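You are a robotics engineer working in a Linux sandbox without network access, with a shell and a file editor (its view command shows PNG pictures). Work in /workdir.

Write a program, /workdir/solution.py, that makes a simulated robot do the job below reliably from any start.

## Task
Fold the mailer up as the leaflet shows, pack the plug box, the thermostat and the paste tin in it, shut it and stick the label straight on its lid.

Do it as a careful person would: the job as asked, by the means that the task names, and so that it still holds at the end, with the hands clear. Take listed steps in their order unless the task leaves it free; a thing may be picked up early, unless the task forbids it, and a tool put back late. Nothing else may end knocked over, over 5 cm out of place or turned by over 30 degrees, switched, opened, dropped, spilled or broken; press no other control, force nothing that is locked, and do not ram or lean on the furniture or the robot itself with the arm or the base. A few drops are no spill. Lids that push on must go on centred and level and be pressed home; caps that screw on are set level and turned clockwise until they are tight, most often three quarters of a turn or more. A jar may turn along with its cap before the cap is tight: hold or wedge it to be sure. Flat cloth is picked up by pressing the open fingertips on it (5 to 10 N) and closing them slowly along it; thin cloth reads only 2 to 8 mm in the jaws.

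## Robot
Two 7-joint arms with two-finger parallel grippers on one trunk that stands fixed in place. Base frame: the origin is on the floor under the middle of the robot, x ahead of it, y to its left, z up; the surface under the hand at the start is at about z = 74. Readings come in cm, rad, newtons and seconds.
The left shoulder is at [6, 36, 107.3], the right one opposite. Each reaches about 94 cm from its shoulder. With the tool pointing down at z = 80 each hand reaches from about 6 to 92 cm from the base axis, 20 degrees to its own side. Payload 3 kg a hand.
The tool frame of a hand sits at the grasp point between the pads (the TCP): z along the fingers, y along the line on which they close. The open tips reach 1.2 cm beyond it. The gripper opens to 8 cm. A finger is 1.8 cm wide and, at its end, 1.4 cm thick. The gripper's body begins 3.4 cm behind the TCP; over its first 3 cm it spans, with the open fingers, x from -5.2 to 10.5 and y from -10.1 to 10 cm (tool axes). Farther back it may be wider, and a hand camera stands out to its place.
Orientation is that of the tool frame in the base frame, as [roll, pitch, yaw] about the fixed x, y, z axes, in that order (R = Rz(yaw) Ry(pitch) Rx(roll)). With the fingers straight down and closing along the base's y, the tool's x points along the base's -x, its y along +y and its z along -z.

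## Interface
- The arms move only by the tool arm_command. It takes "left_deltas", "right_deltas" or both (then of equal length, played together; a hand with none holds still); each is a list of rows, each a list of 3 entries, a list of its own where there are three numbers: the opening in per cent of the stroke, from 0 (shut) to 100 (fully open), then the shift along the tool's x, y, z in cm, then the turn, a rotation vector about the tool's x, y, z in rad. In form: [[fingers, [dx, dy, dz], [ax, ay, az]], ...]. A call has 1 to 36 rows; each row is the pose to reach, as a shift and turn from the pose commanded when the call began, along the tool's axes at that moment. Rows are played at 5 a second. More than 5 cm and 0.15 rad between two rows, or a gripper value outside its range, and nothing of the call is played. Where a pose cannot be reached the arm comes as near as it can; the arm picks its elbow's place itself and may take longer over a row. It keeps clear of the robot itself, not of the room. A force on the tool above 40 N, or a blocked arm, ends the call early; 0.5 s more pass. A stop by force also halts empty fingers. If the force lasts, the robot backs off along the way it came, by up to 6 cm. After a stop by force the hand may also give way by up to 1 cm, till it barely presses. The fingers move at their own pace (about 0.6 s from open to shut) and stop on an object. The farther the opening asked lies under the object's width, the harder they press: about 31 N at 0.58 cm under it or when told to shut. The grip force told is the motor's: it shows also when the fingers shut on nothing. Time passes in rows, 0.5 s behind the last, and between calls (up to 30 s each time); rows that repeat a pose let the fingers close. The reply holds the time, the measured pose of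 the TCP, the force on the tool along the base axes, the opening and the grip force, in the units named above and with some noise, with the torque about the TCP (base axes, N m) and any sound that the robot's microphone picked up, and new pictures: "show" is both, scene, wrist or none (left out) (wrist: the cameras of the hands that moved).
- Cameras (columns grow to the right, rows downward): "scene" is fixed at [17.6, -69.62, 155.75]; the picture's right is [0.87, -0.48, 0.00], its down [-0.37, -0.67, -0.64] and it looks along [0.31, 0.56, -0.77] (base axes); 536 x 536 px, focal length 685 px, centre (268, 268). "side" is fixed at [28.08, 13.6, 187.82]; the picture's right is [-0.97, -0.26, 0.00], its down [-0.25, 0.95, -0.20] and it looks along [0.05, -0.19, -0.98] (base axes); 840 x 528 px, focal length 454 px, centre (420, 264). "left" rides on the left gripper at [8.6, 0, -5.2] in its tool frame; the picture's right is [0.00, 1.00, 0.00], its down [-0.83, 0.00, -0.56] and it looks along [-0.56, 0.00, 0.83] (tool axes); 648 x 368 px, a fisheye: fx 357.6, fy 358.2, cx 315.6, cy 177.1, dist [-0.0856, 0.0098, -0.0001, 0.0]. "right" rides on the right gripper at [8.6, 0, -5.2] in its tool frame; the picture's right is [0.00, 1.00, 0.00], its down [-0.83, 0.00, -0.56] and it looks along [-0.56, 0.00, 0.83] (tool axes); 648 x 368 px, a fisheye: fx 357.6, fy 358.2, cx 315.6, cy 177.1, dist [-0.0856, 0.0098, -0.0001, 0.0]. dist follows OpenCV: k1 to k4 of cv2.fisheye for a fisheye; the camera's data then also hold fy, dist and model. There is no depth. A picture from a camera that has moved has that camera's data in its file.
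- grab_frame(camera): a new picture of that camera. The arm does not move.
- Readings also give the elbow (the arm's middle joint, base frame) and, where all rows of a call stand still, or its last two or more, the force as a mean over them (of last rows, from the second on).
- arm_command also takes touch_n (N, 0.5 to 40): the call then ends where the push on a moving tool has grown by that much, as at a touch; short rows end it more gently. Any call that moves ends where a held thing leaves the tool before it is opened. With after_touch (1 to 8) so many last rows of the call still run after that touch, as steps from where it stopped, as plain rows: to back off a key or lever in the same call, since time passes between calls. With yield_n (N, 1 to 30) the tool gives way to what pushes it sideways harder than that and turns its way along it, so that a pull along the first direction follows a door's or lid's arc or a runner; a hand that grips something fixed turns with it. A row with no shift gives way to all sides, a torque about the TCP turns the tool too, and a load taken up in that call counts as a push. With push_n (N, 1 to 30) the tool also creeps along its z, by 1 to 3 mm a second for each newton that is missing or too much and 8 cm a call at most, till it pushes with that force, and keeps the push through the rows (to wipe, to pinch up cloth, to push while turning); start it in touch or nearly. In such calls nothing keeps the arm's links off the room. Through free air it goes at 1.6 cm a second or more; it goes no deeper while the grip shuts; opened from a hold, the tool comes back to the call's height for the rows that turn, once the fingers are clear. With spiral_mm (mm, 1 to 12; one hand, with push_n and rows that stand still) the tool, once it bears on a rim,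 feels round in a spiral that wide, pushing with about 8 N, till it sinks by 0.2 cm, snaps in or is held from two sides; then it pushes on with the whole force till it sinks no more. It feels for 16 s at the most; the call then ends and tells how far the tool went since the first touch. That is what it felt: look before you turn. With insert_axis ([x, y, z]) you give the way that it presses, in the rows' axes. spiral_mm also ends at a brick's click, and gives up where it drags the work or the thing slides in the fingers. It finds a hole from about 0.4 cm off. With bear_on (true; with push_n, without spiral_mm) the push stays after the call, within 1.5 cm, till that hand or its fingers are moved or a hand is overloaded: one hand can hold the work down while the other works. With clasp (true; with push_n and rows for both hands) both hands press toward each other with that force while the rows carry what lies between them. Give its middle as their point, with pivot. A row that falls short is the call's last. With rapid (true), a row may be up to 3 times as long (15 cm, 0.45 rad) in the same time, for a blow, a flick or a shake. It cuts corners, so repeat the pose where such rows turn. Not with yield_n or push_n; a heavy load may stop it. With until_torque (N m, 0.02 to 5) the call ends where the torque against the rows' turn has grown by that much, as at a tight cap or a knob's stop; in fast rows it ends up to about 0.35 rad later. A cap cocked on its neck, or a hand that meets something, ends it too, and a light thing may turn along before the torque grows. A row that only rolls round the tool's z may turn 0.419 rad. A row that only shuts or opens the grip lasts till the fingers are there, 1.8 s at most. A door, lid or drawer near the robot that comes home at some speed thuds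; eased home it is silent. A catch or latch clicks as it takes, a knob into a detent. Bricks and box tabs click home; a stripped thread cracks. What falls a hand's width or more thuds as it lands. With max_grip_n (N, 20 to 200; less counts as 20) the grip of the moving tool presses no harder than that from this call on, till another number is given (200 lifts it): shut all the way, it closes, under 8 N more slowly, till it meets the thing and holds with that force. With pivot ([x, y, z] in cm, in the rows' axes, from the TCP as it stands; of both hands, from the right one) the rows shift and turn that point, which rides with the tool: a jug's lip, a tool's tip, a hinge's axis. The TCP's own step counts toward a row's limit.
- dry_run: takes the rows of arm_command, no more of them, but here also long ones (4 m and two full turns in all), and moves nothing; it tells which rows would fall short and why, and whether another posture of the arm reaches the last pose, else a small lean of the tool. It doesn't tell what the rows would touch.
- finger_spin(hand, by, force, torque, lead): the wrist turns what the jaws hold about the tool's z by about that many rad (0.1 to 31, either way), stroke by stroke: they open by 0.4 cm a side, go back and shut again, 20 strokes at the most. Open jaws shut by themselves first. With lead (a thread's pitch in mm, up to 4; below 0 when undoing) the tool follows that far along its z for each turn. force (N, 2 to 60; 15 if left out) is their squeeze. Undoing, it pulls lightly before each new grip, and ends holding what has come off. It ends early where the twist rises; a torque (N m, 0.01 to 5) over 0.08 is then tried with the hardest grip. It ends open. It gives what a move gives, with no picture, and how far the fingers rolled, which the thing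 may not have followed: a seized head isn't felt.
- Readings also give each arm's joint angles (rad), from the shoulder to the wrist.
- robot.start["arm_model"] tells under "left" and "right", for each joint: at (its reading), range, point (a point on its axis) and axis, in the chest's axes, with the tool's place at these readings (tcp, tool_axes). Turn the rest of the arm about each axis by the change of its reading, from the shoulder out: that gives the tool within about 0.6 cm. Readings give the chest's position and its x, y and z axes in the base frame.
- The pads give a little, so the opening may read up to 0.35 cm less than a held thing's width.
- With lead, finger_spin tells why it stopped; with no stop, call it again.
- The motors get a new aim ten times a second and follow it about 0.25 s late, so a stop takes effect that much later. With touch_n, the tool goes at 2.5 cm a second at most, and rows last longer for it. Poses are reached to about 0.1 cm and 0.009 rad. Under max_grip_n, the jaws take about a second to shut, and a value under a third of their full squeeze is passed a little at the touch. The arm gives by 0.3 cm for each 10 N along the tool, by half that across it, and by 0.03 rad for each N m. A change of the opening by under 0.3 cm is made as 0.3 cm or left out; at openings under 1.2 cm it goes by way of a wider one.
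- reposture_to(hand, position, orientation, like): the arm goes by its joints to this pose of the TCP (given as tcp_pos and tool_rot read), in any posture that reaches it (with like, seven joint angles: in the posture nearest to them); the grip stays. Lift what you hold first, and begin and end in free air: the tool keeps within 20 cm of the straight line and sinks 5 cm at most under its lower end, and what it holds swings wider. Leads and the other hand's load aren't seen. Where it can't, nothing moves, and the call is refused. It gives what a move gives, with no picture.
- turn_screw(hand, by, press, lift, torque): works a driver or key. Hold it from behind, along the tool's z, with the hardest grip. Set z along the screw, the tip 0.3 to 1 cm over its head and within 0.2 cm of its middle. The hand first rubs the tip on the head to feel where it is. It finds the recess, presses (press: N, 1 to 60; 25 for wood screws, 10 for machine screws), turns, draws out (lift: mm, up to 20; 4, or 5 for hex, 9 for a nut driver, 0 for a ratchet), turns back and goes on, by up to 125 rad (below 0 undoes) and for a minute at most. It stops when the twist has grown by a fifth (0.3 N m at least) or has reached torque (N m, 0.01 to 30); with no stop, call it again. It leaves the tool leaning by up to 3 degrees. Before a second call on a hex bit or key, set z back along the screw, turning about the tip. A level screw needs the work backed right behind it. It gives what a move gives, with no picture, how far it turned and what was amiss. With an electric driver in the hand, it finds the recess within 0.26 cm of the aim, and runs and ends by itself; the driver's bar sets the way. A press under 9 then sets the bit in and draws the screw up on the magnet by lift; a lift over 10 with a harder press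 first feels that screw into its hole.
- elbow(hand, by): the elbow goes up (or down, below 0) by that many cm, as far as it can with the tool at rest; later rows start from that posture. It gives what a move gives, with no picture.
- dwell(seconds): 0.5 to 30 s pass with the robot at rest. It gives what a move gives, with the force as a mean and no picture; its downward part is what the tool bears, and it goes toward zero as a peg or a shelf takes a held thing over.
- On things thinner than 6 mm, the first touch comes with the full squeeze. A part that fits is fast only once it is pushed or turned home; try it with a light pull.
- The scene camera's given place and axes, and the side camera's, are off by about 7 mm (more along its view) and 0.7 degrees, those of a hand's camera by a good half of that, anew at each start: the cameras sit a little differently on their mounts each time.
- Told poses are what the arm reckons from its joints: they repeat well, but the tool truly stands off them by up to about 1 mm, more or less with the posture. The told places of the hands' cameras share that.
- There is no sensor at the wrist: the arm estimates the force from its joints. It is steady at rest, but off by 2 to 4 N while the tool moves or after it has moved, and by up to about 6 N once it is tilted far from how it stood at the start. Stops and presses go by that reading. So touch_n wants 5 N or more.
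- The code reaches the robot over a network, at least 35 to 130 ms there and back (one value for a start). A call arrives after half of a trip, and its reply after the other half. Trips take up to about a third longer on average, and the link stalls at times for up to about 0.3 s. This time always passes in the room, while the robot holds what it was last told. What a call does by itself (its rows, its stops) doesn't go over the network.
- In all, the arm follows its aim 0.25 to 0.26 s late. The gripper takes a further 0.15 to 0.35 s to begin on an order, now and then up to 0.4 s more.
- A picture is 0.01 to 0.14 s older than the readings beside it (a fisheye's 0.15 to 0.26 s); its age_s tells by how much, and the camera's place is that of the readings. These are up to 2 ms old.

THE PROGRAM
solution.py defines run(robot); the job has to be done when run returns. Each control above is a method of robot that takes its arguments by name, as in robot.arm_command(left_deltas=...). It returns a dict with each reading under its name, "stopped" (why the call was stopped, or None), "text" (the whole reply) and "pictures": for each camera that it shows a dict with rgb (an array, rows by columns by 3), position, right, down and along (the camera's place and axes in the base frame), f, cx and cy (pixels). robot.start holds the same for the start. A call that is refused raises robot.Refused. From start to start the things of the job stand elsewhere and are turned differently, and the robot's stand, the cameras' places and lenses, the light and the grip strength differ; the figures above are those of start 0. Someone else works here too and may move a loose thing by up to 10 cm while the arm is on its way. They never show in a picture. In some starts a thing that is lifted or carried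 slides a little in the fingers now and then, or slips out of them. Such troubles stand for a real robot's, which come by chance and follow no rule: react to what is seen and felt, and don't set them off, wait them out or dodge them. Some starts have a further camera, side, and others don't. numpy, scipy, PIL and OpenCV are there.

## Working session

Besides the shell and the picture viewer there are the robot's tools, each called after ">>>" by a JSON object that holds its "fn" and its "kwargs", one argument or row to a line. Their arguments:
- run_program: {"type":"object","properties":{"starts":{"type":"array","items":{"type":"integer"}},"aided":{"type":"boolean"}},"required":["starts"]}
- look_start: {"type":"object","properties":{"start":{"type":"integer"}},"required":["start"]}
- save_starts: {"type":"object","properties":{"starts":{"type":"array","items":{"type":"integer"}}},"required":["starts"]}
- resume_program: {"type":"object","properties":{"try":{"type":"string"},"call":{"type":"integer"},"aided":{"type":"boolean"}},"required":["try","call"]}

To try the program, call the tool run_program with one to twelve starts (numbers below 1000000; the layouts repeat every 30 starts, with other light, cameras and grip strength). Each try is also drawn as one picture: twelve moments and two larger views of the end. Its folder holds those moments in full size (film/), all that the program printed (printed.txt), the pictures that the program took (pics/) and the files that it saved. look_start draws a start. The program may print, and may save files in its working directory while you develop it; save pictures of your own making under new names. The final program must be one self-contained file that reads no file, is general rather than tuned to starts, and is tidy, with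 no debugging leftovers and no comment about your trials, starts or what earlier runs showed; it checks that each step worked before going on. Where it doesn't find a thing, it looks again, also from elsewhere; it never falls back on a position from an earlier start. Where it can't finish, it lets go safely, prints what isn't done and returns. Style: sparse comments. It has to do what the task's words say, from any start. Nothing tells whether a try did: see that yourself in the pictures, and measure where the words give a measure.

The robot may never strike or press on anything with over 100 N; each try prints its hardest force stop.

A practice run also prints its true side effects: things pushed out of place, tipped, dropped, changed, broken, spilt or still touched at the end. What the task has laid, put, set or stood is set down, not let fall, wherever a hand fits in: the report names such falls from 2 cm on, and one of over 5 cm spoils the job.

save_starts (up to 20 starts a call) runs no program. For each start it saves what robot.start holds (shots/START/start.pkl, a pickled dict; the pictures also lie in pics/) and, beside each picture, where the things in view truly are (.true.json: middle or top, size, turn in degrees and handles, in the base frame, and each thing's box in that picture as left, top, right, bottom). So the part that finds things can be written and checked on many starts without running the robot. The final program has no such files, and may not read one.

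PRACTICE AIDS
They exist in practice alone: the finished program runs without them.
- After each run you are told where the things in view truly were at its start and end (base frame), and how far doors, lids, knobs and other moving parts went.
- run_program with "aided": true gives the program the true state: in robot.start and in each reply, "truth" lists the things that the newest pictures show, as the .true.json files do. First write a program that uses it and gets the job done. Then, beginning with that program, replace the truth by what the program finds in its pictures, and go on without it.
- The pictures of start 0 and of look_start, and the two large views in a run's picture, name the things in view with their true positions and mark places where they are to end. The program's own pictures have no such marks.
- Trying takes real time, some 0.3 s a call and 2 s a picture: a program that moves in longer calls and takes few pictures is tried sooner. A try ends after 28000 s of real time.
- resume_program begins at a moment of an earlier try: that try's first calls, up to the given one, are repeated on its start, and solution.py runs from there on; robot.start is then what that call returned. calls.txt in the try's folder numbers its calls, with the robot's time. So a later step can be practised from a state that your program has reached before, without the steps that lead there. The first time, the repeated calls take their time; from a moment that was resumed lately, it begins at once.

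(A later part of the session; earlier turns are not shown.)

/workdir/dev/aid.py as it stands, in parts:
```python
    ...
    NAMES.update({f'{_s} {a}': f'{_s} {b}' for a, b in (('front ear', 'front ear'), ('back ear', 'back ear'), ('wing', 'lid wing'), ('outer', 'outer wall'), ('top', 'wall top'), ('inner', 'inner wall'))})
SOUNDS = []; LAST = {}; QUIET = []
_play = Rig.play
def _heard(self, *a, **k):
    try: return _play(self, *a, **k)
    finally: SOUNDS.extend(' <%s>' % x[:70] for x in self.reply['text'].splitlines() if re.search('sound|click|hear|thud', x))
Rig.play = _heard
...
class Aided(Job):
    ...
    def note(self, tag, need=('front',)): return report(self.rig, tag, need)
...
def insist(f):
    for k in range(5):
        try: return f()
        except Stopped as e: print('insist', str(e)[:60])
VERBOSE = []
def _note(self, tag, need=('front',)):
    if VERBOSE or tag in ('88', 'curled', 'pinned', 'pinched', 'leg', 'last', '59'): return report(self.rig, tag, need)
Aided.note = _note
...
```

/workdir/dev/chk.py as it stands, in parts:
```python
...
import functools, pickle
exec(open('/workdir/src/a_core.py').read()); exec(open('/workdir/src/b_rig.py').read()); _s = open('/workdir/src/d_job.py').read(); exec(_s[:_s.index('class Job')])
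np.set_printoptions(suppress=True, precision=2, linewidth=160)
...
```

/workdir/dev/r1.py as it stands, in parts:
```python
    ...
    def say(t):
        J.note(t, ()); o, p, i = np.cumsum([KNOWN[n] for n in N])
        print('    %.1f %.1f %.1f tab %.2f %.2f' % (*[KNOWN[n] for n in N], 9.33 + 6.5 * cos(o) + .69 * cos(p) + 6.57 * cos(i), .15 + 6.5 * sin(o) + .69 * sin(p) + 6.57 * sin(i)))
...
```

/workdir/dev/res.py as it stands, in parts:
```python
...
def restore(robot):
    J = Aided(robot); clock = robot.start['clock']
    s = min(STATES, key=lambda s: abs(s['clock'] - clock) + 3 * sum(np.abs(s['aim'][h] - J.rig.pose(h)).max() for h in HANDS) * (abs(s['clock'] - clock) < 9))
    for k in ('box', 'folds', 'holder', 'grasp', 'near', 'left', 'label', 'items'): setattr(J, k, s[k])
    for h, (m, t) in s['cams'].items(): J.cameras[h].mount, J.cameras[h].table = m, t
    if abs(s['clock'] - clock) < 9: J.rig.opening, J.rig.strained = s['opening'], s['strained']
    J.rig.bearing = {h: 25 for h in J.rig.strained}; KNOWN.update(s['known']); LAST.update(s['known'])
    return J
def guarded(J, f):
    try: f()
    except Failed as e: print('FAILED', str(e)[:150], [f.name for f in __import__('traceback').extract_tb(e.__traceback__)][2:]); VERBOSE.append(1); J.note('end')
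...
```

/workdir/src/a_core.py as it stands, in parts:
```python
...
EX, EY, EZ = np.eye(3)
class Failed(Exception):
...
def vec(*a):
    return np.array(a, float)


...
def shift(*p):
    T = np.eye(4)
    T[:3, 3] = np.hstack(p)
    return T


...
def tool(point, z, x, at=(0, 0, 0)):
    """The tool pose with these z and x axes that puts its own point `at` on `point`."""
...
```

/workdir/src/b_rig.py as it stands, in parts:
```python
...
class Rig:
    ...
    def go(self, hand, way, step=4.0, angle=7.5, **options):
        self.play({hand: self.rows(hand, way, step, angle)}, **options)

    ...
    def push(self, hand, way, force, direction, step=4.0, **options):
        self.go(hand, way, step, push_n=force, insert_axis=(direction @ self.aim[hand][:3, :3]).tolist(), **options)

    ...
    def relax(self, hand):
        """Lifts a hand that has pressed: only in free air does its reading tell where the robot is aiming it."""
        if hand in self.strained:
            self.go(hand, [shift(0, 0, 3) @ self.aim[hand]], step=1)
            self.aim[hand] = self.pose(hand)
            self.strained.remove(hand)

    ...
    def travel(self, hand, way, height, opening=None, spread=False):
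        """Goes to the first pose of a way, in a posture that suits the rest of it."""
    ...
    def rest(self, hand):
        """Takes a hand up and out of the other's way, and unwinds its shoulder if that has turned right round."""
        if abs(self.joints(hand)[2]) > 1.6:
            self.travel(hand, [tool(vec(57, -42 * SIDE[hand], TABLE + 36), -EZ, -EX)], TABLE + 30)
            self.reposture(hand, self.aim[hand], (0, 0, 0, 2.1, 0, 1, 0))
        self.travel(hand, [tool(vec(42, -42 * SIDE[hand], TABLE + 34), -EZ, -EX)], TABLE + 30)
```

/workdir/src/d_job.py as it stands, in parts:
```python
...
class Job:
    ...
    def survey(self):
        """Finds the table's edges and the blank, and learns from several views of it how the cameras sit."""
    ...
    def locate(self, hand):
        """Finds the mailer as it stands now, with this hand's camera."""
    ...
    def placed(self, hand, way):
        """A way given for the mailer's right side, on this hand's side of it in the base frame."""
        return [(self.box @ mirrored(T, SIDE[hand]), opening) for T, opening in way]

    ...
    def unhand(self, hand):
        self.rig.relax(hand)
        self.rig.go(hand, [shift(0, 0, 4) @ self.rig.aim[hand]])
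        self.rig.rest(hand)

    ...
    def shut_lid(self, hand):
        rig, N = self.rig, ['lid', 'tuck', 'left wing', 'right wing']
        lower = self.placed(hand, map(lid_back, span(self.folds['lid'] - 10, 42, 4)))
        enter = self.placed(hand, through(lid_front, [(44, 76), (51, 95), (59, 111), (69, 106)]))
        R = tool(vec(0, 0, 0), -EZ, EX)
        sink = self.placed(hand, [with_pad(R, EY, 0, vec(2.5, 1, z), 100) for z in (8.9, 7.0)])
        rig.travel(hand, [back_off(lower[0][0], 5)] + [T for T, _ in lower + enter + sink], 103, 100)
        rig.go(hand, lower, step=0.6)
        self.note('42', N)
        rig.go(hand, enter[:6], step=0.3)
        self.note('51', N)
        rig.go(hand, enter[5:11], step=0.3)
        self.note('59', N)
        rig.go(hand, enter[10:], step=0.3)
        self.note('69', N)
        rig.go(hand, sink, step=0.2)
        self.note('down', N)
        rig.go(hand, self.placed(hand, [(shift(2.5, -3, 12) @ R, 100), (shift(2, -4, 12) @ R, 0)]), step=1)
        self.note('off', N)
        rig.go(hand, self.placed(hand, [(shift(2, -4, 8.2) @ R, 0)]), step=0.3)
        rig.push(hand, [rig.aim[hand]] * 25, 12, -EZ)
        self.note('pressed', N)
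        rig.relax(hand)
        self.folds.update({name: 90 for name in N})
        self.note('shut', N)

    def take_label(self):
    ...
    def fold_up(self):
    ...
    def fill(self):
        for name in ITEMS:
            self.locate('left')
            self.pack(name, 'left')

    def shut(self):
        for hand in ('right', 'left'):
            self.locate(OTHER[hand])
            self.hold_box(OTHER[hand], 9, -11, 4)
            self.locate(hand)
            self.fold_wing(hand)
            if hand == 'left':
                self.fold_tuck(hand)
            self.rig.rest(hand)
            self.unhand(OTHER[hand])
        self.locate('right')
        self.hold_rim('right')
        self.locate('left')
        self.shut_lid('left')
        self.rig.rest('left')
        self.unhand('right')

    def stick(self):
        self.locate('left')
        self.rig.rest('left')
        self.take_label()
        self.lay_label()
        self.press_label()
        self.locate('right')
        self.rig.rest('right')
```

```bash
cd /workdir && cat > dev/r2.py <<'E'

def run(robot):
    J = restore(robot); VERBOSE.append(1); rig = J.rig
    def f():
        J.shut_lid('left'); rig.rest('left'); J.note('rested', ['lid']); J.unhand('right'); J.note('unhand', ['lid'])
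    guarded(J, f)
E
./rs r2 098_start4:19; tail -n 3 runs/098_start4/calls.txt | cut -c1-200
```

```text
098_start4 call 531 clock 982.4
636 1199.1 s grab_frame
637 1199.2 s grab_frame
638 1203.0 s arm_command
```

>>> {"fn": "resume_program", "kwargs": {
  "try": "098_start4",
  "call": 531,
  "aided": true
}}

```text
start 4: the program ran to its end; ended at 1021 s after 20 calls; force stops 6, the hardest at 52 N; side effects: order box lid is still touched; order box front is still touched; order box flap is still touched; order box right dust is still touched; picture: runs/103_start4/film.png
truly, at the start (base frame, cm): mailer middle [44.1, -4.6, 74.1], turned -106.0 degrees; plug box middle [44.7, 38.0, 74.9], turned 103.0 degrees; mailer inside top [44.5, -4.8, 74.3], turned -106.0 degrees; thermostat middle [64.5, 21.7, 76.2], turned 6.0 degrees; paste tin middle [64.5, 36.7, 75.2], turned 150.0 degrees; label middle [61.1, -30.7, 81.5], turned -75.0 degrees; mailer right back ear middle [49.7, -18.5, 74.1], turned to 0.0 degrees (shut 90.0, open 0.0); mailer back wall middle [53.2, -7.3, 74.1], turned to -0.0 degrees (shut 90.0, open 0.0); mailer right lid wing middle [59.1, -20.1, 74.1], turned to 0.0 degrees (shut 90.0, open 0.0); mailer lid middle [62.0, -9.9, 74.1], turned to -0.0 degrees (shut 90.0, open 0.0); mailer right outer wall middle [40.6, -16.7, 74.1], turned to 0.0 degrees (shut 90.0, open 0.0); label feeder middle [63.6, -30.0, 77.7], turned -75.0 degrees; mailer right wall top middle [39.6, -20.2, 74.1], turned to 0.0 degrees (shut 90.0, open 0.0); mailer right inner wall middle [38.6, -23.6, 74.1], turned to 0.0 degrees (shut 90.0, open 0.0); mailer tuck flap middle [70.5, -12.4, 74.1], turned to -0.0 degrees (shut 90.0, open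 0.0); mailer left back ear middle [56.3, 4.0, 74.1], turned to 0.0 degrees (shut 90.0, open 0.0)
truly, at the end (base frame, cm): mailer middle [43.5, 2.0, 74.1], turned -69.0 degrees; plug box middle [42.4, 5.0, 75.2], turned -159.0 degrees; mailer inside top [43.9, 2.1, 74.3], turned -69.0 degrees; thermostat middle [42.1, -1.4, 76.5], turned 34.0 degrees; paste tin middle [47.5, -0.3, 75.5], turned 169.0 degrees; label middle [61.1, -30.7, 81.5], turned -75.0 degrees; mailer front wall middle [37.8, -0.3, 77.4], turned to 89.7 degrees (shut 90.0, open 0.0); mailer right front ear middle [43.6, -7.6, 77.3], turned to 89.5 degrees (shut 90.0, open 0.0); mailer left lid wing middle [44.5, 13.8, 86.6], turned to -2.4 degrees (shut 90.0, open 0.0); mailer tuck flap middle [44.5, 2.4, 91.4], turned to 94.1 degrees (shut 90.0, open 0.0); mailer lid middle [48.3, 3.9, 86.5], turned to 17.1 degrees (shut 90.0, open 0.0); mailer right inner wall middle [46.7, -6.0, 77.4], turned to 85.7 degrees (shut 90.0, open 0.0); mailer right outer wall middle [46.9, -6.7, 77.4], turned to 89.6 degrees (shut 90.0, open 0.0); mailer right wall top middle [46.8, -6.4, 80.6], turned to 93.7 degrees (shut 90.0, open 0.0); mailer left inner wall middle [39.2, 12.9, 80.9], turned to 47.7 degrees (shut 90.0, open 0.0); mailer right back ear middle [50.2, -5.1, 77.4], turned to 89.5 degrees (shut 90.0, open 0.0)
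truly, parts that move: mailer right back ear turns from 90 (shut) to 0 (open) degrees: 0 at the start, -0.1 to 140.5 on the way, 89.5 at the end; mailer back wall turns from 90 (shut) to 0 (open) degrees: -0 at the start, -0.1 to 90.1 on the way, 86.4 at the end; mailer right lid wing turns from 90 (shut) to 0 (open) degrees: 0 at the start, -1.9 to 142.7 on the way, 82.3 at the end; mailer lid turns from 90 (shut) to 0 (open) degrees: -0 at the start, -25.7 to 28.2 on the way, 17.1 at the end; mailer right outer wall turns from 90 (shut) to 0 (open) degrees: 0 at the start, -0.2 to 90.4 on the way, 89.6 at the end; mailer right wall top turns from 90 (shut) to 0 (open) degrees: 0 at the start, 0 to 97.9 on the way, 93.7 at the end; mailer right inner wall turns from 90 (shut) to 0 (open) degrees: 0 at the start, 0 to 102.7 on the way, 85.7 at the end; mailer tuck flap turns from 90 (shut) to 0 (open) degrees: -0 at the start, -0.6 to 137.2 on the way, 94.1 at the end
42: box [44.9  2.9] -74.3 z-0.05 t0 |lid=28 tuck=81 LW=-16 LI=49 | l [-6.12 -1.02 14.87] F[2 4 5] w8.01 | r [ 4.85 -7.88  4.  ] F[-3 -7 19] w7.94
51: box [44.5  2.9] -71.9 z-0.05 t0 |lid=28 tuck=82 LW=-6 | l [-5.79  0.63 14.02] F[-6 -1 19] w6.02 | r [ 4.63 -7.67  3.99] F[-2 -3 20] w7.94
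FAILED stopped in row 5 (left hand): the force on the tool passed its limit at 52 N (the readings are from after the stop); the commanded pose is now the mea ['shut_lid', 'go', '_heard', 'play', '_heard', 'play', '_heard', 'play', '_heard', 'play']
end: box [43.5  2. ] -68.3 z-0.05 t0 |front=90 lid=17 tuck=94 | l [-5.71  2.66 14.66] F[1 0 7] w5.04 | r [ 4.2  -6.42  3.84] F[3 1 3] w8.01
```

```bash
cd /workdir && python - <<'E'
s=open('src/d_job.py').read()
s=s.replace('''        rig.go(hand, self.placed(hand, [(shift(2.5, -3, 12) @ R, 100), (shift(2, -4, 12) @ R, 0)]), step=1)
        self.note('off', N)
        rig.go(hand, self.placed(hand, [(shift(2, -4, 8.2) @ R, 0)]), step=0.3)
        rig.push(hand, [rig.aim[hand]] * 25, 12, -EZ)
        self.note('pressed', N)
        rig.relax(hand)
        self.folds.update({name: 90 for name in N})
        self.note('shut', N)
''','''        rig.go(hand, self.placed(hand, [(shift(2.5, -3, 13) @ R, 100)]), step=1)
        self.note('off', N)
        self.folds.update({name: 90 for name in N})

    def press_lid(self, hand, force):
        rig, N = self.rig, ['lid', 'tuck', 'left wing', 'right wing']
        way = self.placed(hand, [(tool(vec(2, -4, z), -EZ, EX), 0) for z in (13, 8.2)])
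        rig.travel(hand, [T for T, _ in way], 88, 0)
        rig.go(hand, way, step=0.3)
        self.note('on', N)
        rig.push(hand, [rig.aim[hand]] * 30, force, -EZ)
        self.note('pressed', N)
        rig.relax(hand)
        self.note('shut', N)
''')
s=s.replace('''        self.shut_lid('left')
        self.rig.rest('left')
''','''        self.shut_lid('left')
        for force in (12, 16, 20):
            self.press_lid('left', force)
            self.locate('left')
            if self.seen['lid'] > 86:
                break
        else:
            raise Failed('the lid does not stay shut')
        self.rig.rest('left')
        self.note('shut')
''')
open('src/d_job.py','w').write(s)
s=open('dev/aid.py').read()
s=s.replace("SOUNDS = []; LAST = {}; QUIET = []","""SOUNDS = []; LAST = {}; QUIET = []; TOFILE = []; say = print
def print(*a, **k):
    if TOFILE and not MOCK:
        with open('trace.txt', 'a') as f: say(*a, file=f, **k)
    else: say(*a, **k)""")
s=s.replace("tag in ('88', 'curled', 'pinned', 'pinched', 'leg', 'last', '59')","tag in ('88', 'curled', 'pinned', 'pinched', 'leg', 'last', 'rocked', 'pressed', '42', '59', '69', 'down', 'off', 'on', 'shut')")
s=s.replace("""    finally: SOUNDS.extend(""","""    except Stopped as e:
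        if 'changed by' not in str(e): print('STOP', str(e)[:100])
        raise
    finally: SOUNDS.extend(""")
open('dev/aid.py','w').write(s)
E
cat > dev/q1.py <<'E'

def run(robot):
    J = Aided(robot); TOFILE.append(1)
    try:
        J.survey(); J.fold_up(); J.fill(); J.shut(); J.stick()
    except Failed as e:
        if MOCK: raise
        say('FAILED', str(e)[:150], [f.name for f in __import__('traceback').extract_tb(e.__traceback__)][1:]); VERBOSE.append(1); J.note('end')
    if MOCK: robot.log = '=%.0f,%.0f t%.0f' % (*J.box[:2, 3], robot.t)
E
./all q1 0 7
```

```text
0 =45,12 t900 441 c | swing: dev 23.2
7 =50,14 t844 411 c | swing: dev 21.8
```

>>> {"fn": "run_program", "kwargs": {
  "starts": [30,31,32,33,35,36,37,38],
  "aided": true
}}

```text
start 30: the program ran to its end; ended at 1288 s after 703 calls; force stops 2, the hardest at 40 N; side effects: none; picture: runs/104_start30/film.png
truly, at the start (base frame, cm): mailer middle [50.2, -6.6, 74.1], turned 32.0 degrees; plug box middle [36.8, 36.4, 74.9], turned -70.0 degrees; mailer inside top [50.0, -6.3, 74.3], turned 32.0 degrees; thermostat middle [53.7, 36.0, 76.2], turned 71.0 degrees; paste tin middle [61.8, 37.9, 75.2], turned -117.0 degrees; label middle [39.9, -37.1, 81.5], turned -61.0 degrees; mailer front wall middle [55.2, -14.6, 74.1], turned to 0.0 degrees (shut 90.0, open 0.0); mailer right front ear middle [65.1, -8.3, 74.1], turned to -0.0 degrees (shut 90.0, open 0.0); mailer left front ear middle [45.2, -20.7, 74.1], turned to -0.0 degrees (shut 90.0, open 0.0); mailer right outer wall middle [60.9, 0.1, 74.1], turned to 0.0 degrees (shut 90.0, open 0.0); mailer right lid wing middle [49.3, 14.9, 74.1], turned to 0.0 degrees (shut 90.0, open 0.0); mailer right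 wall top middle [63.9, 2.0, 74.1], turned to 0.0 degrees (shut 90.0, open 0.0); mailer right inner wall middle [66.9, 3.8, 74.1], turned to 0.0 degrees (shut 90.0, open 0.0); label feeder middle [42.2, -35.8, 77.7], turned -61.0 degrees; mailer left outer wall middle [39.5, -13.3, 74.1], turned to 0.0 degrees (shut 90.0, open 0.0); mailer right back ear middle [55.2, 7.5, 74.1], turned to 0.0 degrees (shut 90.0, open 0.0)
truly, at the end (base frame, cm): label middle [47.0, 9.0, 80.6], turned -88.0 degrees; label feeder middle [42.2, -35.8, 77.7], turned -61.0 degrees; mailer left wall top middle [45.7, 20.0, 80.6], turned to 90.5 degrees (shut 90.0, open 0.0); mailer left outer wall middle [45.7, 20.3, 77.4], turned to 89.6 degrees (shut 90.0, open 0.0); mailer left lid wing middle [45.8, 19.2, 78.0], turned to 89.1 degrees (shut 90.0, open 0.0); mailer left inner wall middle [45.7, 19.6, 77.4], turned to 88.9 degrees (shut 90.0, open 0.0); mailer lid middle [46.1, 11.0, 80.4], turned to 91.3 degrees (shut 90.0, open 0.0); mailer front wall middle [39.8, 10.7, 77.4], turned to 89.5 degrees (shut 90.0, open 0.0); mailer tuck flap middle [40.2, 10.7, 77.3], turned to 88.3 degrees (shut 90.0, open 0.0); mailer back wall middle [52.1, 11.2, 77.4], turned to 90.7 degrees (shut 90.0, open 0.0)
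truly, parts that move: mailer front wall turns from 90 (shut) to 0 (open) degrees: 0 at the start, 0 to 134 on the way, 89.5 at the end; mailer right front ear turns from 90 (shut) to 0 (open) degrees: -0 at the start, -0 to 143.3 on the way, 89.5 at the end; mailer left front ear turns from 90 (shut) to 0 (open) degrees: -0 at the start, -0 to 141.8 on the way, 89.5 at the end; mailer right outer wall turns from 90 (shut) to 0 (open) degrees: 0 at the start, -0.5 to 90.4 on the way, 89.6 at the end; mailer right lid wing turns from 90 (shut) to 0 (open) degrees: 0 at the start, 0 to 145.1 on the way, 89.1 at the end; mailer right wall top turns from 90 (shut) to 0 (open) degrees: 0 at the start, 0 to 97.9 on the way, 91.8 at the end; mailer right inner wall turns from 90 (shut) to 0 (open) degrees: 0 at the start, 0 to 99.1 on the way, 87.6 at the end; mailer left outer wall turns from 90 (shut) to 0 (open) degrees: 0 at the start, 0 to 90.4 on the way, 89.6 at the end

start 31: the program ran to its end; ended at 1003 s after 552 calls; force stops 4, the hardest at 50 N; side effects: order box lid is still touched; order box right side is still touched; order box right roll is still touched; order box flap is still touched; picture: runs/104_start31/film.png
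truly, at the start (base frame, cm): mailer middle [48.1, 6.6, 74.1], turned -126.0 degrees; plug box middle [42.7, 36.3, 74.9], turned -67.0 degrees; mailer inside top [48.4, 6.4, 74.3], turned -126.0 degrees; thermostat middle [59.2, 41.5, 76.2], turned -114.0 degrees; paste tin middle [65.4, 30.3, 75.2], turned -70.0 degrees; label middle [48.5, -37.0, 81.5], turned -78.0 degrees; mailer right back ear middle [48.8, -8.3, 74.1], turned to 0.0 degrees (shut 90.0, open 0.0); mailer right outer wall middle [40.8, -3.6, 74.1], turned to 0.0 degrees (shut 90.0, open 0.0); mailer right wall top middle [38.7, -6.5, 74.1], turned to 0.0 degrees (shut 90.0, open 0.0); mailer back wall middle [55.8, 1.1, 74.1], turned to -0.0 degrees (shut 90.0, open 0.0); mailer right lid wing middle [57.1, -12.9, 74.1], turned to 0.0 degrees (shut 90.0, open 0.0); mailer right inner wall middle [36.6, -9.4, 74.1], turned to 0.0 degrees (shut 90.0, open 0.0); mailer lid middle [63.3, -4.3, 74.1], turned to -0.0 degrees (shut 90.0, open 0.0); mailer right front ear middle [33.7, 2.5, 74.1], turned to -0.0 degrees (shut 90.0, open 0.0); mailer front wall middle [40.5, 12.1, 74.1], turned to 0.0 degrees (shut 90.0, open 0.0); mailer left back ear middle [62.5, 10.7, 74.1], turned to 0.0 degrees (shut 90.0, open 0.0)
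truly, at the end (base frame, cm): mailer middle [46.1, 9.2, 74.1], turned -71.0 degrees; plug box middle [45.5, 12.6, 75.2], turned 20.0 degrees; mailer inside top [46.5, 9.3, 74.3], turned -71.0 degrees; thermostat middle [43.9, 6.9, 76.5], turned -102.0 degrees; paste tin middle [49.1, 7.3, 75.5], turned -51.0 degrees; label middle [48.5, -37.0, 81.5], turned -78.0 degrees; mailer tuck flap middle [48.3, 9.9, 91.3], turned to 110.7 degrees (shut 90.0, open 0.0); mailer lid middle [51.3, 11.0, 86.6], turned to 4.8 degrees (shut 90.0, open 0.0); mailer right wall top middle [49.1, 0.7, 80.6], turned to 93.2 degrees (shut 90.0, open 0.0); mailer right inner wall middle [49.0, 1.1, 77.4], turned to 86.2 degrees (shut 90.0, open 0.0); mailer right outer wall middle [49.2, 0.4, 77.4], turned to 90.4 degrees (shut 90.0, open 0.0); mailer left lid wing middle [46.2, 18.3, 86.5], turned to 81.0 degrees (shut 90.0, open 0.0); mailer front wall middle [40.4, 7.1, 77.4], turned to 90.3 degrees (shut 90.0, open 0.0); mailer right lid wing middle [52.0, 2.1, 86.5], turned to 79.4 degrees (shut 90.0, open 0.0); mailer left wall top middle [43.1, 17.7, 80.6], turned to 90.6 degrees (shut 90.0, open 0.0); mailer back wall middle [51.9, 11.2, 77.4], turned to 90.7 degrees (shut 90.0, open 0.0)
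truly, parts that move: mailer right back ear turns from 90 (shut) to 0 (open) degrees: 0 at the start, 0 to 141.2 on the way, 89.5 at the end; mailer right outer wall turns from 90 (shut) to 0 (open) degrees: 0 at the start, -0.2 to 90.4 on the way, 90.4 at the end; mailer right wall top turns from 90 (shut) to 0 (open) degrees: 0 at the start, 0 to 97.9 on the way, 93.2 at the end; mailer back wall turns from 90 (shut) to 0 (open) degrees: -0 at the start, -0 to 91.2 on the way, 90.7 at the end; mailer right lid wing turns from 90 (shut) to 0 (open) degrees: 0 at the start, 0 to 139.9 on the way, 79.4 at the end; mailer right inner wall turns from 90 (shut) to 0 (open) degrees: 0 at the start, 0 to 101.7 on the way, 86.2 at the end; mailer lid turns from 90 (shut) to 0 (open) degrees: -0 at the start, -33.3 to 21.9 on the way, 4.8 at the end; mailer right front ear turns from 90 (shut) to 0 (open) degrees: -0 at the start, -3.9 to 144.3 on the way, 89.5 at the end
FAILED stopped in row 4 (left hand): the force on the tool passed its limit at 50 N (the readings are from after the stop); the commanded pose is now the mea ['shut', 'shut_lid', 'go', '_heard', 'play', '_heard', 'play', '_heard', 'play', '_heard', 'play']

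start 32: the program ran to its end; ended at 1303 s after 717 calls; force stops 0; side effects: none; picture: runs/104_start32/film.png
truly, at the start (base frame, cm): mailer middle [62.6, 11.7, 74.1], turned 85.0 degrees; plug box middle [47.5, 53.0, 74.9], turned -22.0 degrees; mailer inside top [62.2, 11.7, 74.3], turned 85.0 degrees; thermostat middle [52.0, 32.0, 76.2], turned -85.0 degrees; paste tin middle [42.0, 33.6, 75.2], turned -35.0 degrees; label middle [47.5, -23.5, 81.5], turned -109.0 degrees; mailer left lid wing middle [43.1, 2.6, 74.1], turned to 0.0 degrees (shut 90.0, open 0.0); mailer left back ear middle [52.4, 0.7, 74.1], turned to 0.0 degrees (shut 90.0, open 0.0); label feeder middle [49.9, -24.4, 77.7], turned -109.0 degrees; mailer right lid wing middle [44.8, 23.8, 74.1], turned to 0.0 degrees (shut 90.0, open 0.0); mailer right back ear middle [54.3, 24.1, 74.1], turned to 0.0 degrees (shut 90.0, open 0.0); mailer lid middle [44.0, 13.2, 74.1], turned to -0.0 degrees (shut 90.0, open 0.0); mailer left inner wall middle [61.0, -8.0, 74.1], turned to 0.0 degrees (shut 90.0, open 0.0); mailer tuck flap middle [35.2, 13.9, 74.1], turned to -0.0 degrees (shut 90.0, open 0.0); mailer left wall top middle [61.3, -4.5, 74.1], turned to 0.0 degrees (shut 90.0, open 0.0); mailer left outer wall middle [61.6, -0.9, 74.1], turned to 0.0 degrees (shut 90.0, open 0.0)
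truly, at the end (base frame, cm): label middle [50.5, 20.7, 80.6], turned -89.0 degrees; mailer left wall top middle [49.9, 31.8, 80.6], turned to 91.1 degrees (shut 90.0, open 0.0); mailer left lid wing middle [50.0, 31.0, 78.0], turned to 89.1 degrees (shut 90.0, open 0.0); mailer left outer wall middle [49.9, 32.1, 77.4], turned to 89.6 degrees (shut 90.0, open 0.0); mailer left inner wall middle [49.9, 31.4, 77.4], turned to 88.3 degrees (shut 90.0, open 0.0); mailer lid middle [50.1, 22.8, 80.4], turned to 91.4 degrees (shut 90.0, open 0.0); label feeder middle [49.9, -24.4, 77.7], turned -109.0 degrees; mailer front wall middle [43.9, 22.7, 77.4], turned to 89.4 degrees (shut 90.0, open 0.0); mailer tuck flap middle [44.2, 22.7, 77.3], turned to 88.2 degrees (shut 90.0, open 0.0); mailer right wall top middle [50.2, 13.8, 80.6], turned to 91.4 degrees (shut 90.0, open 0.0); mailer right lid wing middle [50.3, 14.5, 78.0], turned to 89.1 degrees (shut 90.0, open 0.0); mailer right inner wall middle [50.2, 14.1, 77.4], turned to 87.9 degrees (shut 90.0, open 0.0); mailer right outer wall middle [50.2, 13.4, 77.4], turned to 89.6 degrees (shut 90.0, open 0.0)
truly, parts that move: mailer left lid wing turns from 90 (shut) to 0 (open) degrees: 0 at the start, 0 to 142.3 on the way, 89.1 at the end; mailer left back ear turns from 90 (shut) to 0 (open) degrees: 0 at the start, 0 to 139.9 on the way, 89.5 at the end; mailer right lid wing turns from 90 (shut) to 0 (open) degrees: 0 at the start, 0 to 143.9 on the way, 89.1 at the end; mailer right back ear turns from 90 (shut) to 0 (open) degrees: 0 at the start, 0 to 140.7 on the way, 89.5 at the end; mailer lid turns from 90 (shut) to 0 (open) degrees: -0 at the start, -31.8 to 91.5 on the way, 91.4 at the end; mailer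 left inner wall turns from 90 (shut) to 0 (open) degrees: 0 at the start, 0 to 100.6 on the way, 88.3 at the end; mailer tuck flap turns from 90 (shut) to 0 (open) degrees: -0 at the start, -0.5 to 138.2 on the way, 88.2 at the end; mailer left wall top turns from 90 (shut) to 0 (open) degrees: 0 at the start, 0 to 98.2 on the way, 91.1 at the end

start 33: the program ran to its end; ended at 456 s after 250 calls; force stops 0; side effects: order box front is still touched; picture: runs/104_start33/film.png
truly, at the start (base frame, cm): mailer middle [52.7, 0.7, 74.1], turned 9.0 degrees; plug box middle [54.3, 43.4, 74.9], turned -24.0 degrees; mailer inside top [52.7, 1.1, 74.3], turned 9.0 degrees; thermostat middle [61.4, 26.5, 76.2], turned 38.0 degrees; paste tin middle [41.7, 37.3, 75.2], turned -172.0 degrees; label middle [47.3, -29.0, 81.5], turned -81.0 degrees; mailer tuck flap middle [48.5, 27.9, 74.2], turned to -0.0 degrees (shut 90.0, open 0.0); mailer left front ear middle [42.5, -10.3, 74.1], turned to -0.0 degrees (shut 90.0, open 0.0); mailer left outer wall middle [40.3, -1.3, 74.1], turned to 0.0 degrees (shut 90.0, open 0.0); mailer right lid wing middle [60.3, 20.8, 74.2], turned to 0.0 degrees (shut 90.0, open 0.0); mailer left wall top middle [36.7, -1.8, 74.1], turned to 0.0 degrees (shut 90.0, open 0.0); mailer left inner wall middle [33.2, -2.4, 74.1], turned to 0.0 degrees (shut 90.0, open 0.0); mailer lid middle [49.9, 19.1, 74.2], turned to 0.0 degrees (shut 90.0, open 0.0); mailer front wall middle [54.2, -8.6, 74.1], turned to 0.0 degrees (shut 90.0, open 0.0); mailer left back ear middle [39.7, 8.0, 74.1], turned to 0.0 degrees (shut 90.0, open 0.0); label feeder middle [49.9, -28.6, 77.7], turned -81.0 degrees
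truly, at the end (base frame, cm): mailer middle [45.5, 16.1, 74.2], turned -90.0 degrees; plug box middle [54.0, 59.7, 74.9], turned 0.0 degrees; mailer inside top [45.9, 16.1, 74.3], turned -90.0 degrees; thermostat middle [64.0, 59.9, 76.2], turned 38.0 degrees; paste tin middle [42.0, 59.8, 75.2], turned -172.0 degrees; label middle [47.3, -29.0, 81.5], turned -81.0 degrees; mailer left front ear middle [42.1, 25.4, 77.3], turned to 83.1 degrees (shut 90.0, open 0.0); mailer front wall middle [39.4, 16.1, 77.4], turned to 90.3 degrees (shut 90.0, open 0.0); mailer left outer wall middle [45.5, 28.5, 75.3], turned to 19.9 degrees (shut 90.0, open 0.0); mailer left wall top middle [45.5, 31.9, 76.5], turned to 1.2 degrees (shut 90.0, open 0.0); mailer left inner wall middle [45.5, 35.2, 77.9], turned to 1.2 degrees (shut 90.0, open 0.0); mailer left back ear middle [54.8, 25.6, 76.9], turned to 81.1 degrees (shut 90.0, open 0.0); mailer right front ear middle [39.4, 4.3, 77.3], turned to -1.0 degrees (shut 90.0, open 0.0); mailer back wall middle [54.9, 16.1, 74.2], turned to 0.2 degrees (shut 90.0, open 0.0); mailer right outer wall middle [45.6, 3.5, 74.2], turned to 0.3 degrees (shut 90.0, open 0.0); mailer right wall top middle [45.6, -0.1, 74.2], turned to 0.1 degrees (shut 90.0, open 0.0)
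truly, parts that move: mailer tuck flap turns from 90 (shut) to 0 (open) degrees: -0 at the start, -0 to 0.1 on the way, 0.1 at the end; mailer left front ear turns from 90 (shut) to 0 (open) degrees: -0 at the start, -4.1 to 142.9 on the way, 83.1 at the end; mailer left outer wall turns from 90 (shut) to 0 (open) degrees: 0 at the start, 0 to 57.2 on the way, 19.9 at the end; mailer right lid wing turns from 90 (shut) to 0 (open) degrees: 0 at the start, 0 to 0.2 on the way, 0.2 at the end; mailer left wall top turns from 90 (shut) to 0 (open) degrees: 0 at the start, 0 to 9.9 on the way, 1.2 at the end; mailer left inner wall turns from 90 (shut) to 0 (open) degrees: 0 at the start, 0 to 8.9 on the way, 1.2 at the end; mailer lid turns from 90 (shut) to 0 (open) degrees: 0 at the start, 0 to 0 on the way, -0 at the end; mailer front wall turns from 90 (shut) to 0 (open) degrees: 0 at the start, 0 to 136.7 on the way, 90.3 at the end
FAILED right hand out of reach, approached as far as the arm can: row 13 (row 13: the arm would meet the other arm; short by 0.7 cm and 0.052 rad) ['fold_up', 'fold_front_ear', 'travel', 'go', '_heard', 'play']

start 35: the program ran to its end; ended at 1150 s after 635 calls; force stops 0; side effects: none; picture: runs/104_start35/film.png
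truly, at the start (base frame, cm): mailer middle [62.8, 1.8, 74.1], turned -36.0 degrees; plug box middle [55.5, 39.1, 74.9], turned -107.0 degrees; mailer inside top [63.0, 2.1, 74.3], turned -36.0 degrees; thermostat middle [76.9, 44.9, 76.2], turned 88.0 degrees; paste tin middle [66.9, 41.3, 75.2], turned 62.0 degrees; label middle [63.1, -23.9, 81.5], turned -103.0 degrees; label feeder middle [65.7, -24.5, 77.7], turned -103.0 degrees; mailer right front ear middle [66.8, -12.6, 74.1], turned to -0.0 degrees (shut 90.0, open 0.0); mailer right outer wall middle [73.0, -5.6, 74.1], turned to 0.0 degrees (shut 90.0, open 0.0); mailer right wall top middle [75.9, -7.7, 74.1], turned to 0.0 degrees (shut 90.0, open 0.0); mailer right inner wall middle [78.7, -9.7, 74.1], turned to 0.0 degrees (shut 90.0, open 0.0); mailer front wall middle [57.3, -5.8, 74.1], turned to 0.0 degrees (shut 90.0, open 0.0); mailer right back ear middle [77.7, 2.4, 74.1], turned to 0.0 degrees (shut 90.0, open 0.0); mailer left lid wing middle [65.1, 23.2, 74.1], turned to 0.0 degrees (shut 90.0, open 0.0); mailer back wall middle [68.3, 9.4, 74.1], turned to -0.0 degrees (shut 90.0, open 0.0); mailer left back ear middle [58.7, 16.2, 74.1], turned to 0.0 degrees (shut 90.0, open 0.0)
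truly, at the end (base frame, cm): label middle [55.8, 18.6, 80.7], turned -88.0 degrees; mailer left wall top middle [54.8, 29.4, 80.7], turned to 89.9 degrees (shut 90.0, open 0.0); mailer left lid wing middle [55.0, 28.6, 78.0], turned to 89.1 degrees (shut 90.0, open 0.0); mailer left outer wall middle [54.8, 29.7, 77.4], turned to 89.6 degrees (shut 90.0, open 0.0); mailer left inner wall middle [54.9, 29.0, 77.5], turned to 89.4 degrees (shut 90.0, open 0.0); mailer lid middle [55.2, 20.4, 80.5], turned to 91.1 degrees (shut 90.0, open 0.0); mailer front wall middle [48.9, 20.2, 77.4], turned to 89.5 degrees (shut 90.0, open 0.0); mailer tuck flap middle [49.3, 20.2, 77.4], turned to 88.5 degrees (shut 90.0, open 0.0); mailer back wall middle [61.2, 20.6, 77.4], turned to 90.7 degrees (shut 90.0, open 0.0); label feeder middle [65.6, -24.5, 77.7], turned -102.0 degrees; mailer right wall top middle [55.4, 11.4, 80.6], turned to 91.1 degrees (shut 90.0, open 0.0); mailer right lid wing middle [55.5, 12.1, 78.0], turned to 89.1 degrees (shut 90.0, open 0.0)
truly, parts that move: mailer right front ear turns from 90 (shut) to 0 (open) degrees: -0 at the start, -0 to 143.7 on the way, 89.5 at the end; mailer right outer wall turns from 90 (shut) to 0 (open) degrees: 0 at the start, 0 to 90.4 on the way, 89.6 at the end; mailer right wall top turns from 90 (shut) to 0 (open) degrees: 0 at the start, 0 to 97.9 on the way, 91.1 at the end; mailer right inner wall turns from 90 (shut) to 0 (open) degrees: 0 at the start, 0 to 100.4 on the way, 88.3 at the end; mailer front wall turns from 90 (shut) to 0 (open) degrees: 0 at the start, 0 to 133.5 on the way, 89.5 at the end; mailer right back ear turns from 90 (shut) to 0 (open) degrees: 0 at the start, 0 to 141.7 on the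 way, 89.5 at the end; mailer left lid wing turns from 90 (shut) to 0 (open) degrees: 0 at the start, -0.1 to 143.5 on the way, 89.1 at the end; mailer back wall turns from 90 (shut) to 0 (open) degrees: -0 at the start, -0 to 90.8 on the way, 90.7 at the end

start 36: the program ran to its end; ended at 1198 s after 667 calls; force stops 2, the hardest at 40 N; side effects: none; picture: runs/104_start36/film.png
truly, at the start (base frame, cm): mailer middle [52.1, -1.3, 74.1], turned -69.0 degrees; plug box middle [51.3, 26.0, 74.9], turned 0.0 degrees; mailer inside top [52.5, -1.2, 74.3], turned -69.0 degrees; thermostat middle [57.8, 35.5, 76.2], turned 90.0 degrees; paste tin middle [71.4, 20.9, 75.2], turned 77.0 degrees; label middle [61.7, -37.2, 81.5], turned -96.0 degrees; mailer right front ear middle [47.6, -15.6, 74.1], turned to -0.0 degrees (shut 90.0, open 0.0); mailer right wall top middle [57.9, -16.4, 74.1], turned to 0.0 degrees (shut 90.0, open 0.0); mailer right outer wall middle [56.6, -13.1, 74.1], turned to 0.0 degrees (shut 90.0, open 0.0); mailer right inner wall middle [59.1, -19.7, 74.1], turned to 0.0 degrees (shut 90.0, open 0.0); mailer left inner wall middle [45.1, 17.1, 74.1], turned to 0.0 degrees (shut 90.0, open 0.0); mailer right back ear middle [64.9, -9.0, 74.1], turned to 0.0 degrees (shut 90.0, open 0.0); mailer front wall middle [43.3, -4.7, 74.1], turned to 0.0 degrees (shut 90.0, open 0.0); mailer left wall top middle [46.3, 13.8, 74.1], turned to 0.0 degrees (shut 90.0, open 0.0); label feeder middle [64.3, -37.5, 77.7], turned -96.0 degrees; mailer left outer wall middle [47.6, 10.5, 74.1], turned to 0.0 degrees (shut 90.0, open 0.0)
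truly, at the end (base frame, cm): mailer middle [51.6, 6.4, 74.1], turned -103.0 degrees; plug box middle [52.5, 9.6, 75.2], turned -13.0 degrees; thermostat middle [48.5, 5.4, 76.5], turned 73.0 degrees; label middle [51.9, 4.4, 83.9], turned -103.0 degrees; label feeder middle [64.3, -37.5, 77.7], turned -96.0 degrees; mailer left lid wing middle [53.2, 14.5, 81.5], turned to 88.4 degrees (shut 90.0, open 0.0); mailer left wall top middle [53.7, 15.2, 80.7], turned to 88.6 degrees (shut 90.0, open 0.0); mailer tuck flap middle [45.1, 8.0, 84.8], turned to 66.2 degrees (shut 90.0, open 0.0); mailer left outer wall middle [53.8, 15.5, 77.4], turned to 89.6 degrees (shut 90.0, open 0.0); mailer left inner wall middle [53.6, 14.8, 77.5], turned to 90.8 degrees (shut 90.0, open 0.0); mailer lid middle [52.4, 6.2, 83.6], turned to 59.9 degrees (shut 90.0, open 0.0)
truly, parts that move: mailer right front ear turns from 90 (shut) to 0 (open) degrees: -0 at the start, -2.9 to 142.9 on the way, 89.5 at the end; mailer right wall top turns from 90 (shut) to 0 (open) degrees: 0 at the start, 0 to 91.9 on the way, 90.3 at the end; mailer right outer wall turns from 90 (shut) to 0 (open) degrees: 0 at the start, 0 to 90.4 on the way, 89.6 at the end; mailer right inner wall turns from 90 (shut) to 0 (open) degrees: 0 at the start, 0 to 111.3 on the way, 89 at the end; mailer left inner wall turns from 90 (shut) to 0 (open) degrees: 0 at the start, 0 to 106.7 on the way, 90.8 at the end; mailer right back ear turns from 90 (shut) to 0 (open) degrees: 0 at the start, 0 to 140.1 on the way, 89.5 at the end; mailer front wall turns from 90 (shut) to 0 (open) degrees: 0 at the start, 0 to 135.9 on the way, 90.8 at the end; mailer left wall top turns from 90 (shut) to 0 (open) degrees: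 0 at the start, 0 to 97.3 on the way, 88.6 at the end

start 37: the program ran to its end; ended at 785 s after 428 calls; force stops 2, the hardest at 40 N; side effects: none; picture: runs/104_start37/film.png
truly, at the start (base frame, cm): mailer middle [51.9, -0.3, 74.1], turned -131.0 degrees; plug box middle [53.1, 24.4, 74.9], turned -5.0 degrees; mailer inside top [52.2, -0.6, 74.3], turned -131.0 degrees; thermostat middle [41.6, 19.3, 76.2], turned -84.0 degrees; paste tin middle [75.7, 26.8, 75.2], turned -151.0 degrees; label middle [47.0, -32.3, 81.5], turned -105.0 degrees; mailer back wall middle [59.0, -6.5, 74.1], turned to -0.0 degrees (shut 90.0, open 0.0); mailer right back ear middle [51.2, -15.3, 74.1], turned to 0.0 degrees (shut 90.0, open 0.0); mailer right lid wing middle [59.1, -20.6, 74.1], turned to 0.0 degrees (shut 90.0, open 0.0); mailer lid middle [66.0, -12.6, 74.1], turned to -0.0 degrees (shut 90.0, open 0.0); mailer left front ear middle [52.7, 14.6, 74.1], turned to -0.0 degrees (shut 90.0, open 0.0); mailer right outer wall middle [43.6, -9.8, 74.1], turned to 0.0 degrees (shut 90.0, open 0.0); label feeder middle [49.5, -33.0, 77.7], turned -105.0 degrees; mailer right wall top middle [41.3, -12.5, 74.1], turned to 0.0 degrees (shut 90.0, open 0.0); mailer tuck flap middle [72.7, -18.4, 74.1], turned to -0.0 degrees (shut 90.0, open 0.0); mailer left lid wing middle [73.0, -4.6, 74.1], turned to 0.0 degrees (shut 90.0, open 0.0)
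truly, at the end (base frame, cm): mailer middle [50.7, 13.4, 74.1], turned -90.0 degrees; plug box middle [51.2, 16.8, 75.2], turned 0.0 degrees; mailer inside top [51.1, 13.4, 74.3], turned -90.0 degrees; thermostat middle [69.3, 22.1, 76.4], turned -108.0 degrees; paste tin middle [52.6, 10.6, 75.5], turned -152.0 degrees; label middle [47.0, -32.3, 81.5], turned -105.0 degrees; mailer left lid wing middle [57.2, 24.0, 86.7], turned to 0.8 degrees (shut 90.0, open 0.0); label feeder middle [49.5, -33.0, 77.7], turned -105.0 degrees; mailer tuck flap middle [57.5, 13.4, 95.5], turned to 0.2 degrees (shut 90.0, open 0.0); mailer left wall top middle [50.8, 22.4, 80.7], turned to 89.2 degrees (shut 90.0, open 0.0); mailer left back ear middle [54.2, 22.4, 77.3], turned to 89.5 degrees (shut 90.0, open 0.0); mailer lid middle [57.2, 13.4, 86.6], turned to -1.5 degrees (shut 90.0, open 0.0); mailer left outer wall middle [50.8, 22.8, 77.4], turned to 89.6 degrees (shut 90.0, open 0.0); mailer left inner wall middle [50.8, 22.1, 77.5], turned to 90.1 degrees (shut 90.0, open 0.0); mailer back wall middle [56.9, 13.4, 77.4], turned to 89.3 degrees (shut 90.0, open 0.0)
truly, parts that move: mailer back wall turns from 90 (shut) to 0 (open) degrees: -0 at the start, -0.1 to 90.2 on the way, 89.3 at the end; mailer right back ear turns from 90 (shut) to 0 (open) degrees: 0 at the start, 0 to 142.1 on the way, 89.5 at the end; mailer right lid wing turns from 90 (shut) to 0 (open) degrees: 0 at the start, -0.6 to 0.3 on the way, -0.5 at the end; mailer lid turns from 90 (shut) to 0 (open) degrees: -0 at the start, -1.5 to 0.1 on the way, -1.5 at the end; mailer left front ear turns from 90 (shut) to 0 (open) degrees: -0 at the start, -0.3 to 140.4 on the way, 89.5 at the end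; mailer right outer wall turns from 90 (shut) to 0 (open) degrees: 0 at the start, -0.3 to 90.4 on the way, 89.6 at the end; mailer right wall top turns from 90 (shut) to 0 (open) degrees: 0 at the start, 0 to 93.8 on the way, 88 at the end; mailer tuck flap turns from 90 (shut) to 0 (open) degrees: -0 at the start, -0 to 0.2 on the way, 0.2 at the end
FAILED stopped in row 5 (left hand): the held thing left the tool; the commanded pose is now the measured one ['fill', 'pack', 'travel', 'go', '_heard', 'play']

start 38: the program ran to its end; ended at 1143 s after 618 calls; force stops 6, the hardest at 47 N; side effects: order label is still touched; picture: runs/104_start38/film.png
truly, at the start (base frame, cm): mailer middle [52.4, -4.0, 74.1], turned -73.0 degrees; plug box middle [42.9, 34.1, 74.9], turned -153.0 degrees; mailer inside top [52.8, -3.9, 74.3], turned -73.0 degrees; thermostat middle [39.9, 24.9, 76.2], turned -169.0 degrees; paste tin middle [61.6, 30.3, 75.2], turned -59.0 degrees; label middle [64.3, -35.7, 81.5], turned -112.0 degrees; mailer right wall top middle [57.2, -19.5, 74.1], turned to 0.0 degrees (shut 90.0, open 0.0); mailer right inner wall middle [58.2, -22.8, 74.1], turned to 0.0 degrees (shut 90.0, open 0.0); mailer right back ear middle [64.7, -12.5, 74.1], turned to 0.0 degrees (shut 90.0, open 0.0); mailer right outer wall middle [56.1, -16.0, 74.1], turned to 0.0 degrees (shut 90.0, open 0.0); label feeder middle [66.7, -36.7, 77.7], turned -112.0 degrees; mailer right lid wing middle [73.4, -8.6, 74.1], turned to 0.0 degrees (shut 90.0, open 0.0); mailer right front ear middle [47.0, -17.9, 74.1], turned to -0.0 degrees (shut 90.0, open 0.0); mailer back wall middle [61.4, -1.2, 74.1], turned to -0.0 degrees (shut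 90.0, open 0.0); mailer lid middle [70.2, 1.5, 74.1], turned to -0.0 degrees (shut 90.0, open 0.0); mailer front wall middle [43.5, -6.8, 74.1], turned to 0.0 degrees (shut 90.0, open 0.0)
truly, at the end (base frame, cm): label middle [52.2, 6.2, 82.8], turned -92.0 degrees; mailer lid middle [47.9, 7.3, 80.4], turned to 91.0 degrees (shut 90.0, open 0.0); mailer back wall middle [54.0, 6.9, 77.4], turned to 91.2 degrees (shut 90.0, open 0.0); mailer right wall top middle [47.3, -1.7, 80.6], turned to 91.6 degrees (shut 90.0, open 0.0); mailer right lid wing middle [47.4, -0.9, 78.0], turned to 89.1 degrees (shut 90.0, open 0.0); mailer right inner wall middle [47.3, -1.3, 77.4], turned to 87.8 degrees (shut 90.0, open 0.0); mailer right outer wall middle [47.3, -2.0, 77.4], turned to 89.6 degrees (shut 90.0, open 0.0); mailer tuck flap middle [42.0, 7.7, 77.3], turned to 88.6 degrees (shut 90.0, open 0.0); mailer left wall top middle [48.5, 16.3, 80.7], turned to 90.2 degrees (shut 90.0, open 0.0); mailer front wall middle [41.7, 7.7, 77.4], turned to 89.2 degrees (shut 90.0, open 0.0); mailer left lid wing middle [48.5, 15.5, 78.0], turned to 89.1 degrees (shut 90.0, open 0.0); mailer left inner wall middle [48.5, 15.9, 77.4], turned to 89.2 degrees (shut 90.0, open 0.0); mailer left outer wall middle [48.5, 16.7, 77.4], turned to 89.6 degrees (shut 90.0, open 0.0); label feeder middle [66.7, -36.7, 77.7], turned -112.0 degrees
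truly, parts that move: mailer right wall top turns from 90 (shut) to 0 (open) degrees: 0 at the start, 0 to 97.5 on the way, 91.6 at the end; mailer right inner wall turns from 90 (shut) to 0 (open) degrees: 0 at the start, 0 to 100.9 on the way, 87.8 at the end; mailer right back ear turns from 90 (shut) to 0 (open) degrees: 0 at the start, 0 to 138.3 on the way, 89.5 at the end; mailer right outer wall turns from 90 (shut) to 0 (open) degrees: 0 at the start, 0 to 90.4 on the way, 89.6 at the end; mailer right lid wing turns from 90 (shut) to 0 (open) degrees: 0 at the start, 0 to 143 on the way, 89.1 at the end; mailer right front ear turns from 90 (shut) to 0 (open) degrees: -0 at the start, -2.5 to 143.8 on the way, 89.5 at the end; mailer back wall turns from 90 (shut) to 0 (open) degrees: -0 at the start, -0 to 91.2 on the way, 91.2 at the end; mailer lid turns from 90 (shut) to 0 (open) degrees: -0 at the start, -33.7 to 91.5 on the way, 91 at the end
FAILED stopped in row 4 (right hand): the force on the tool passed its limit at 47 N (the readings are from after the stop); the commanded pose is now the me ['stick', 'press_label', 'go', '_heard', 'play', '_heard', 'play', '_heard', 'play', '_heard', 'play']
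```

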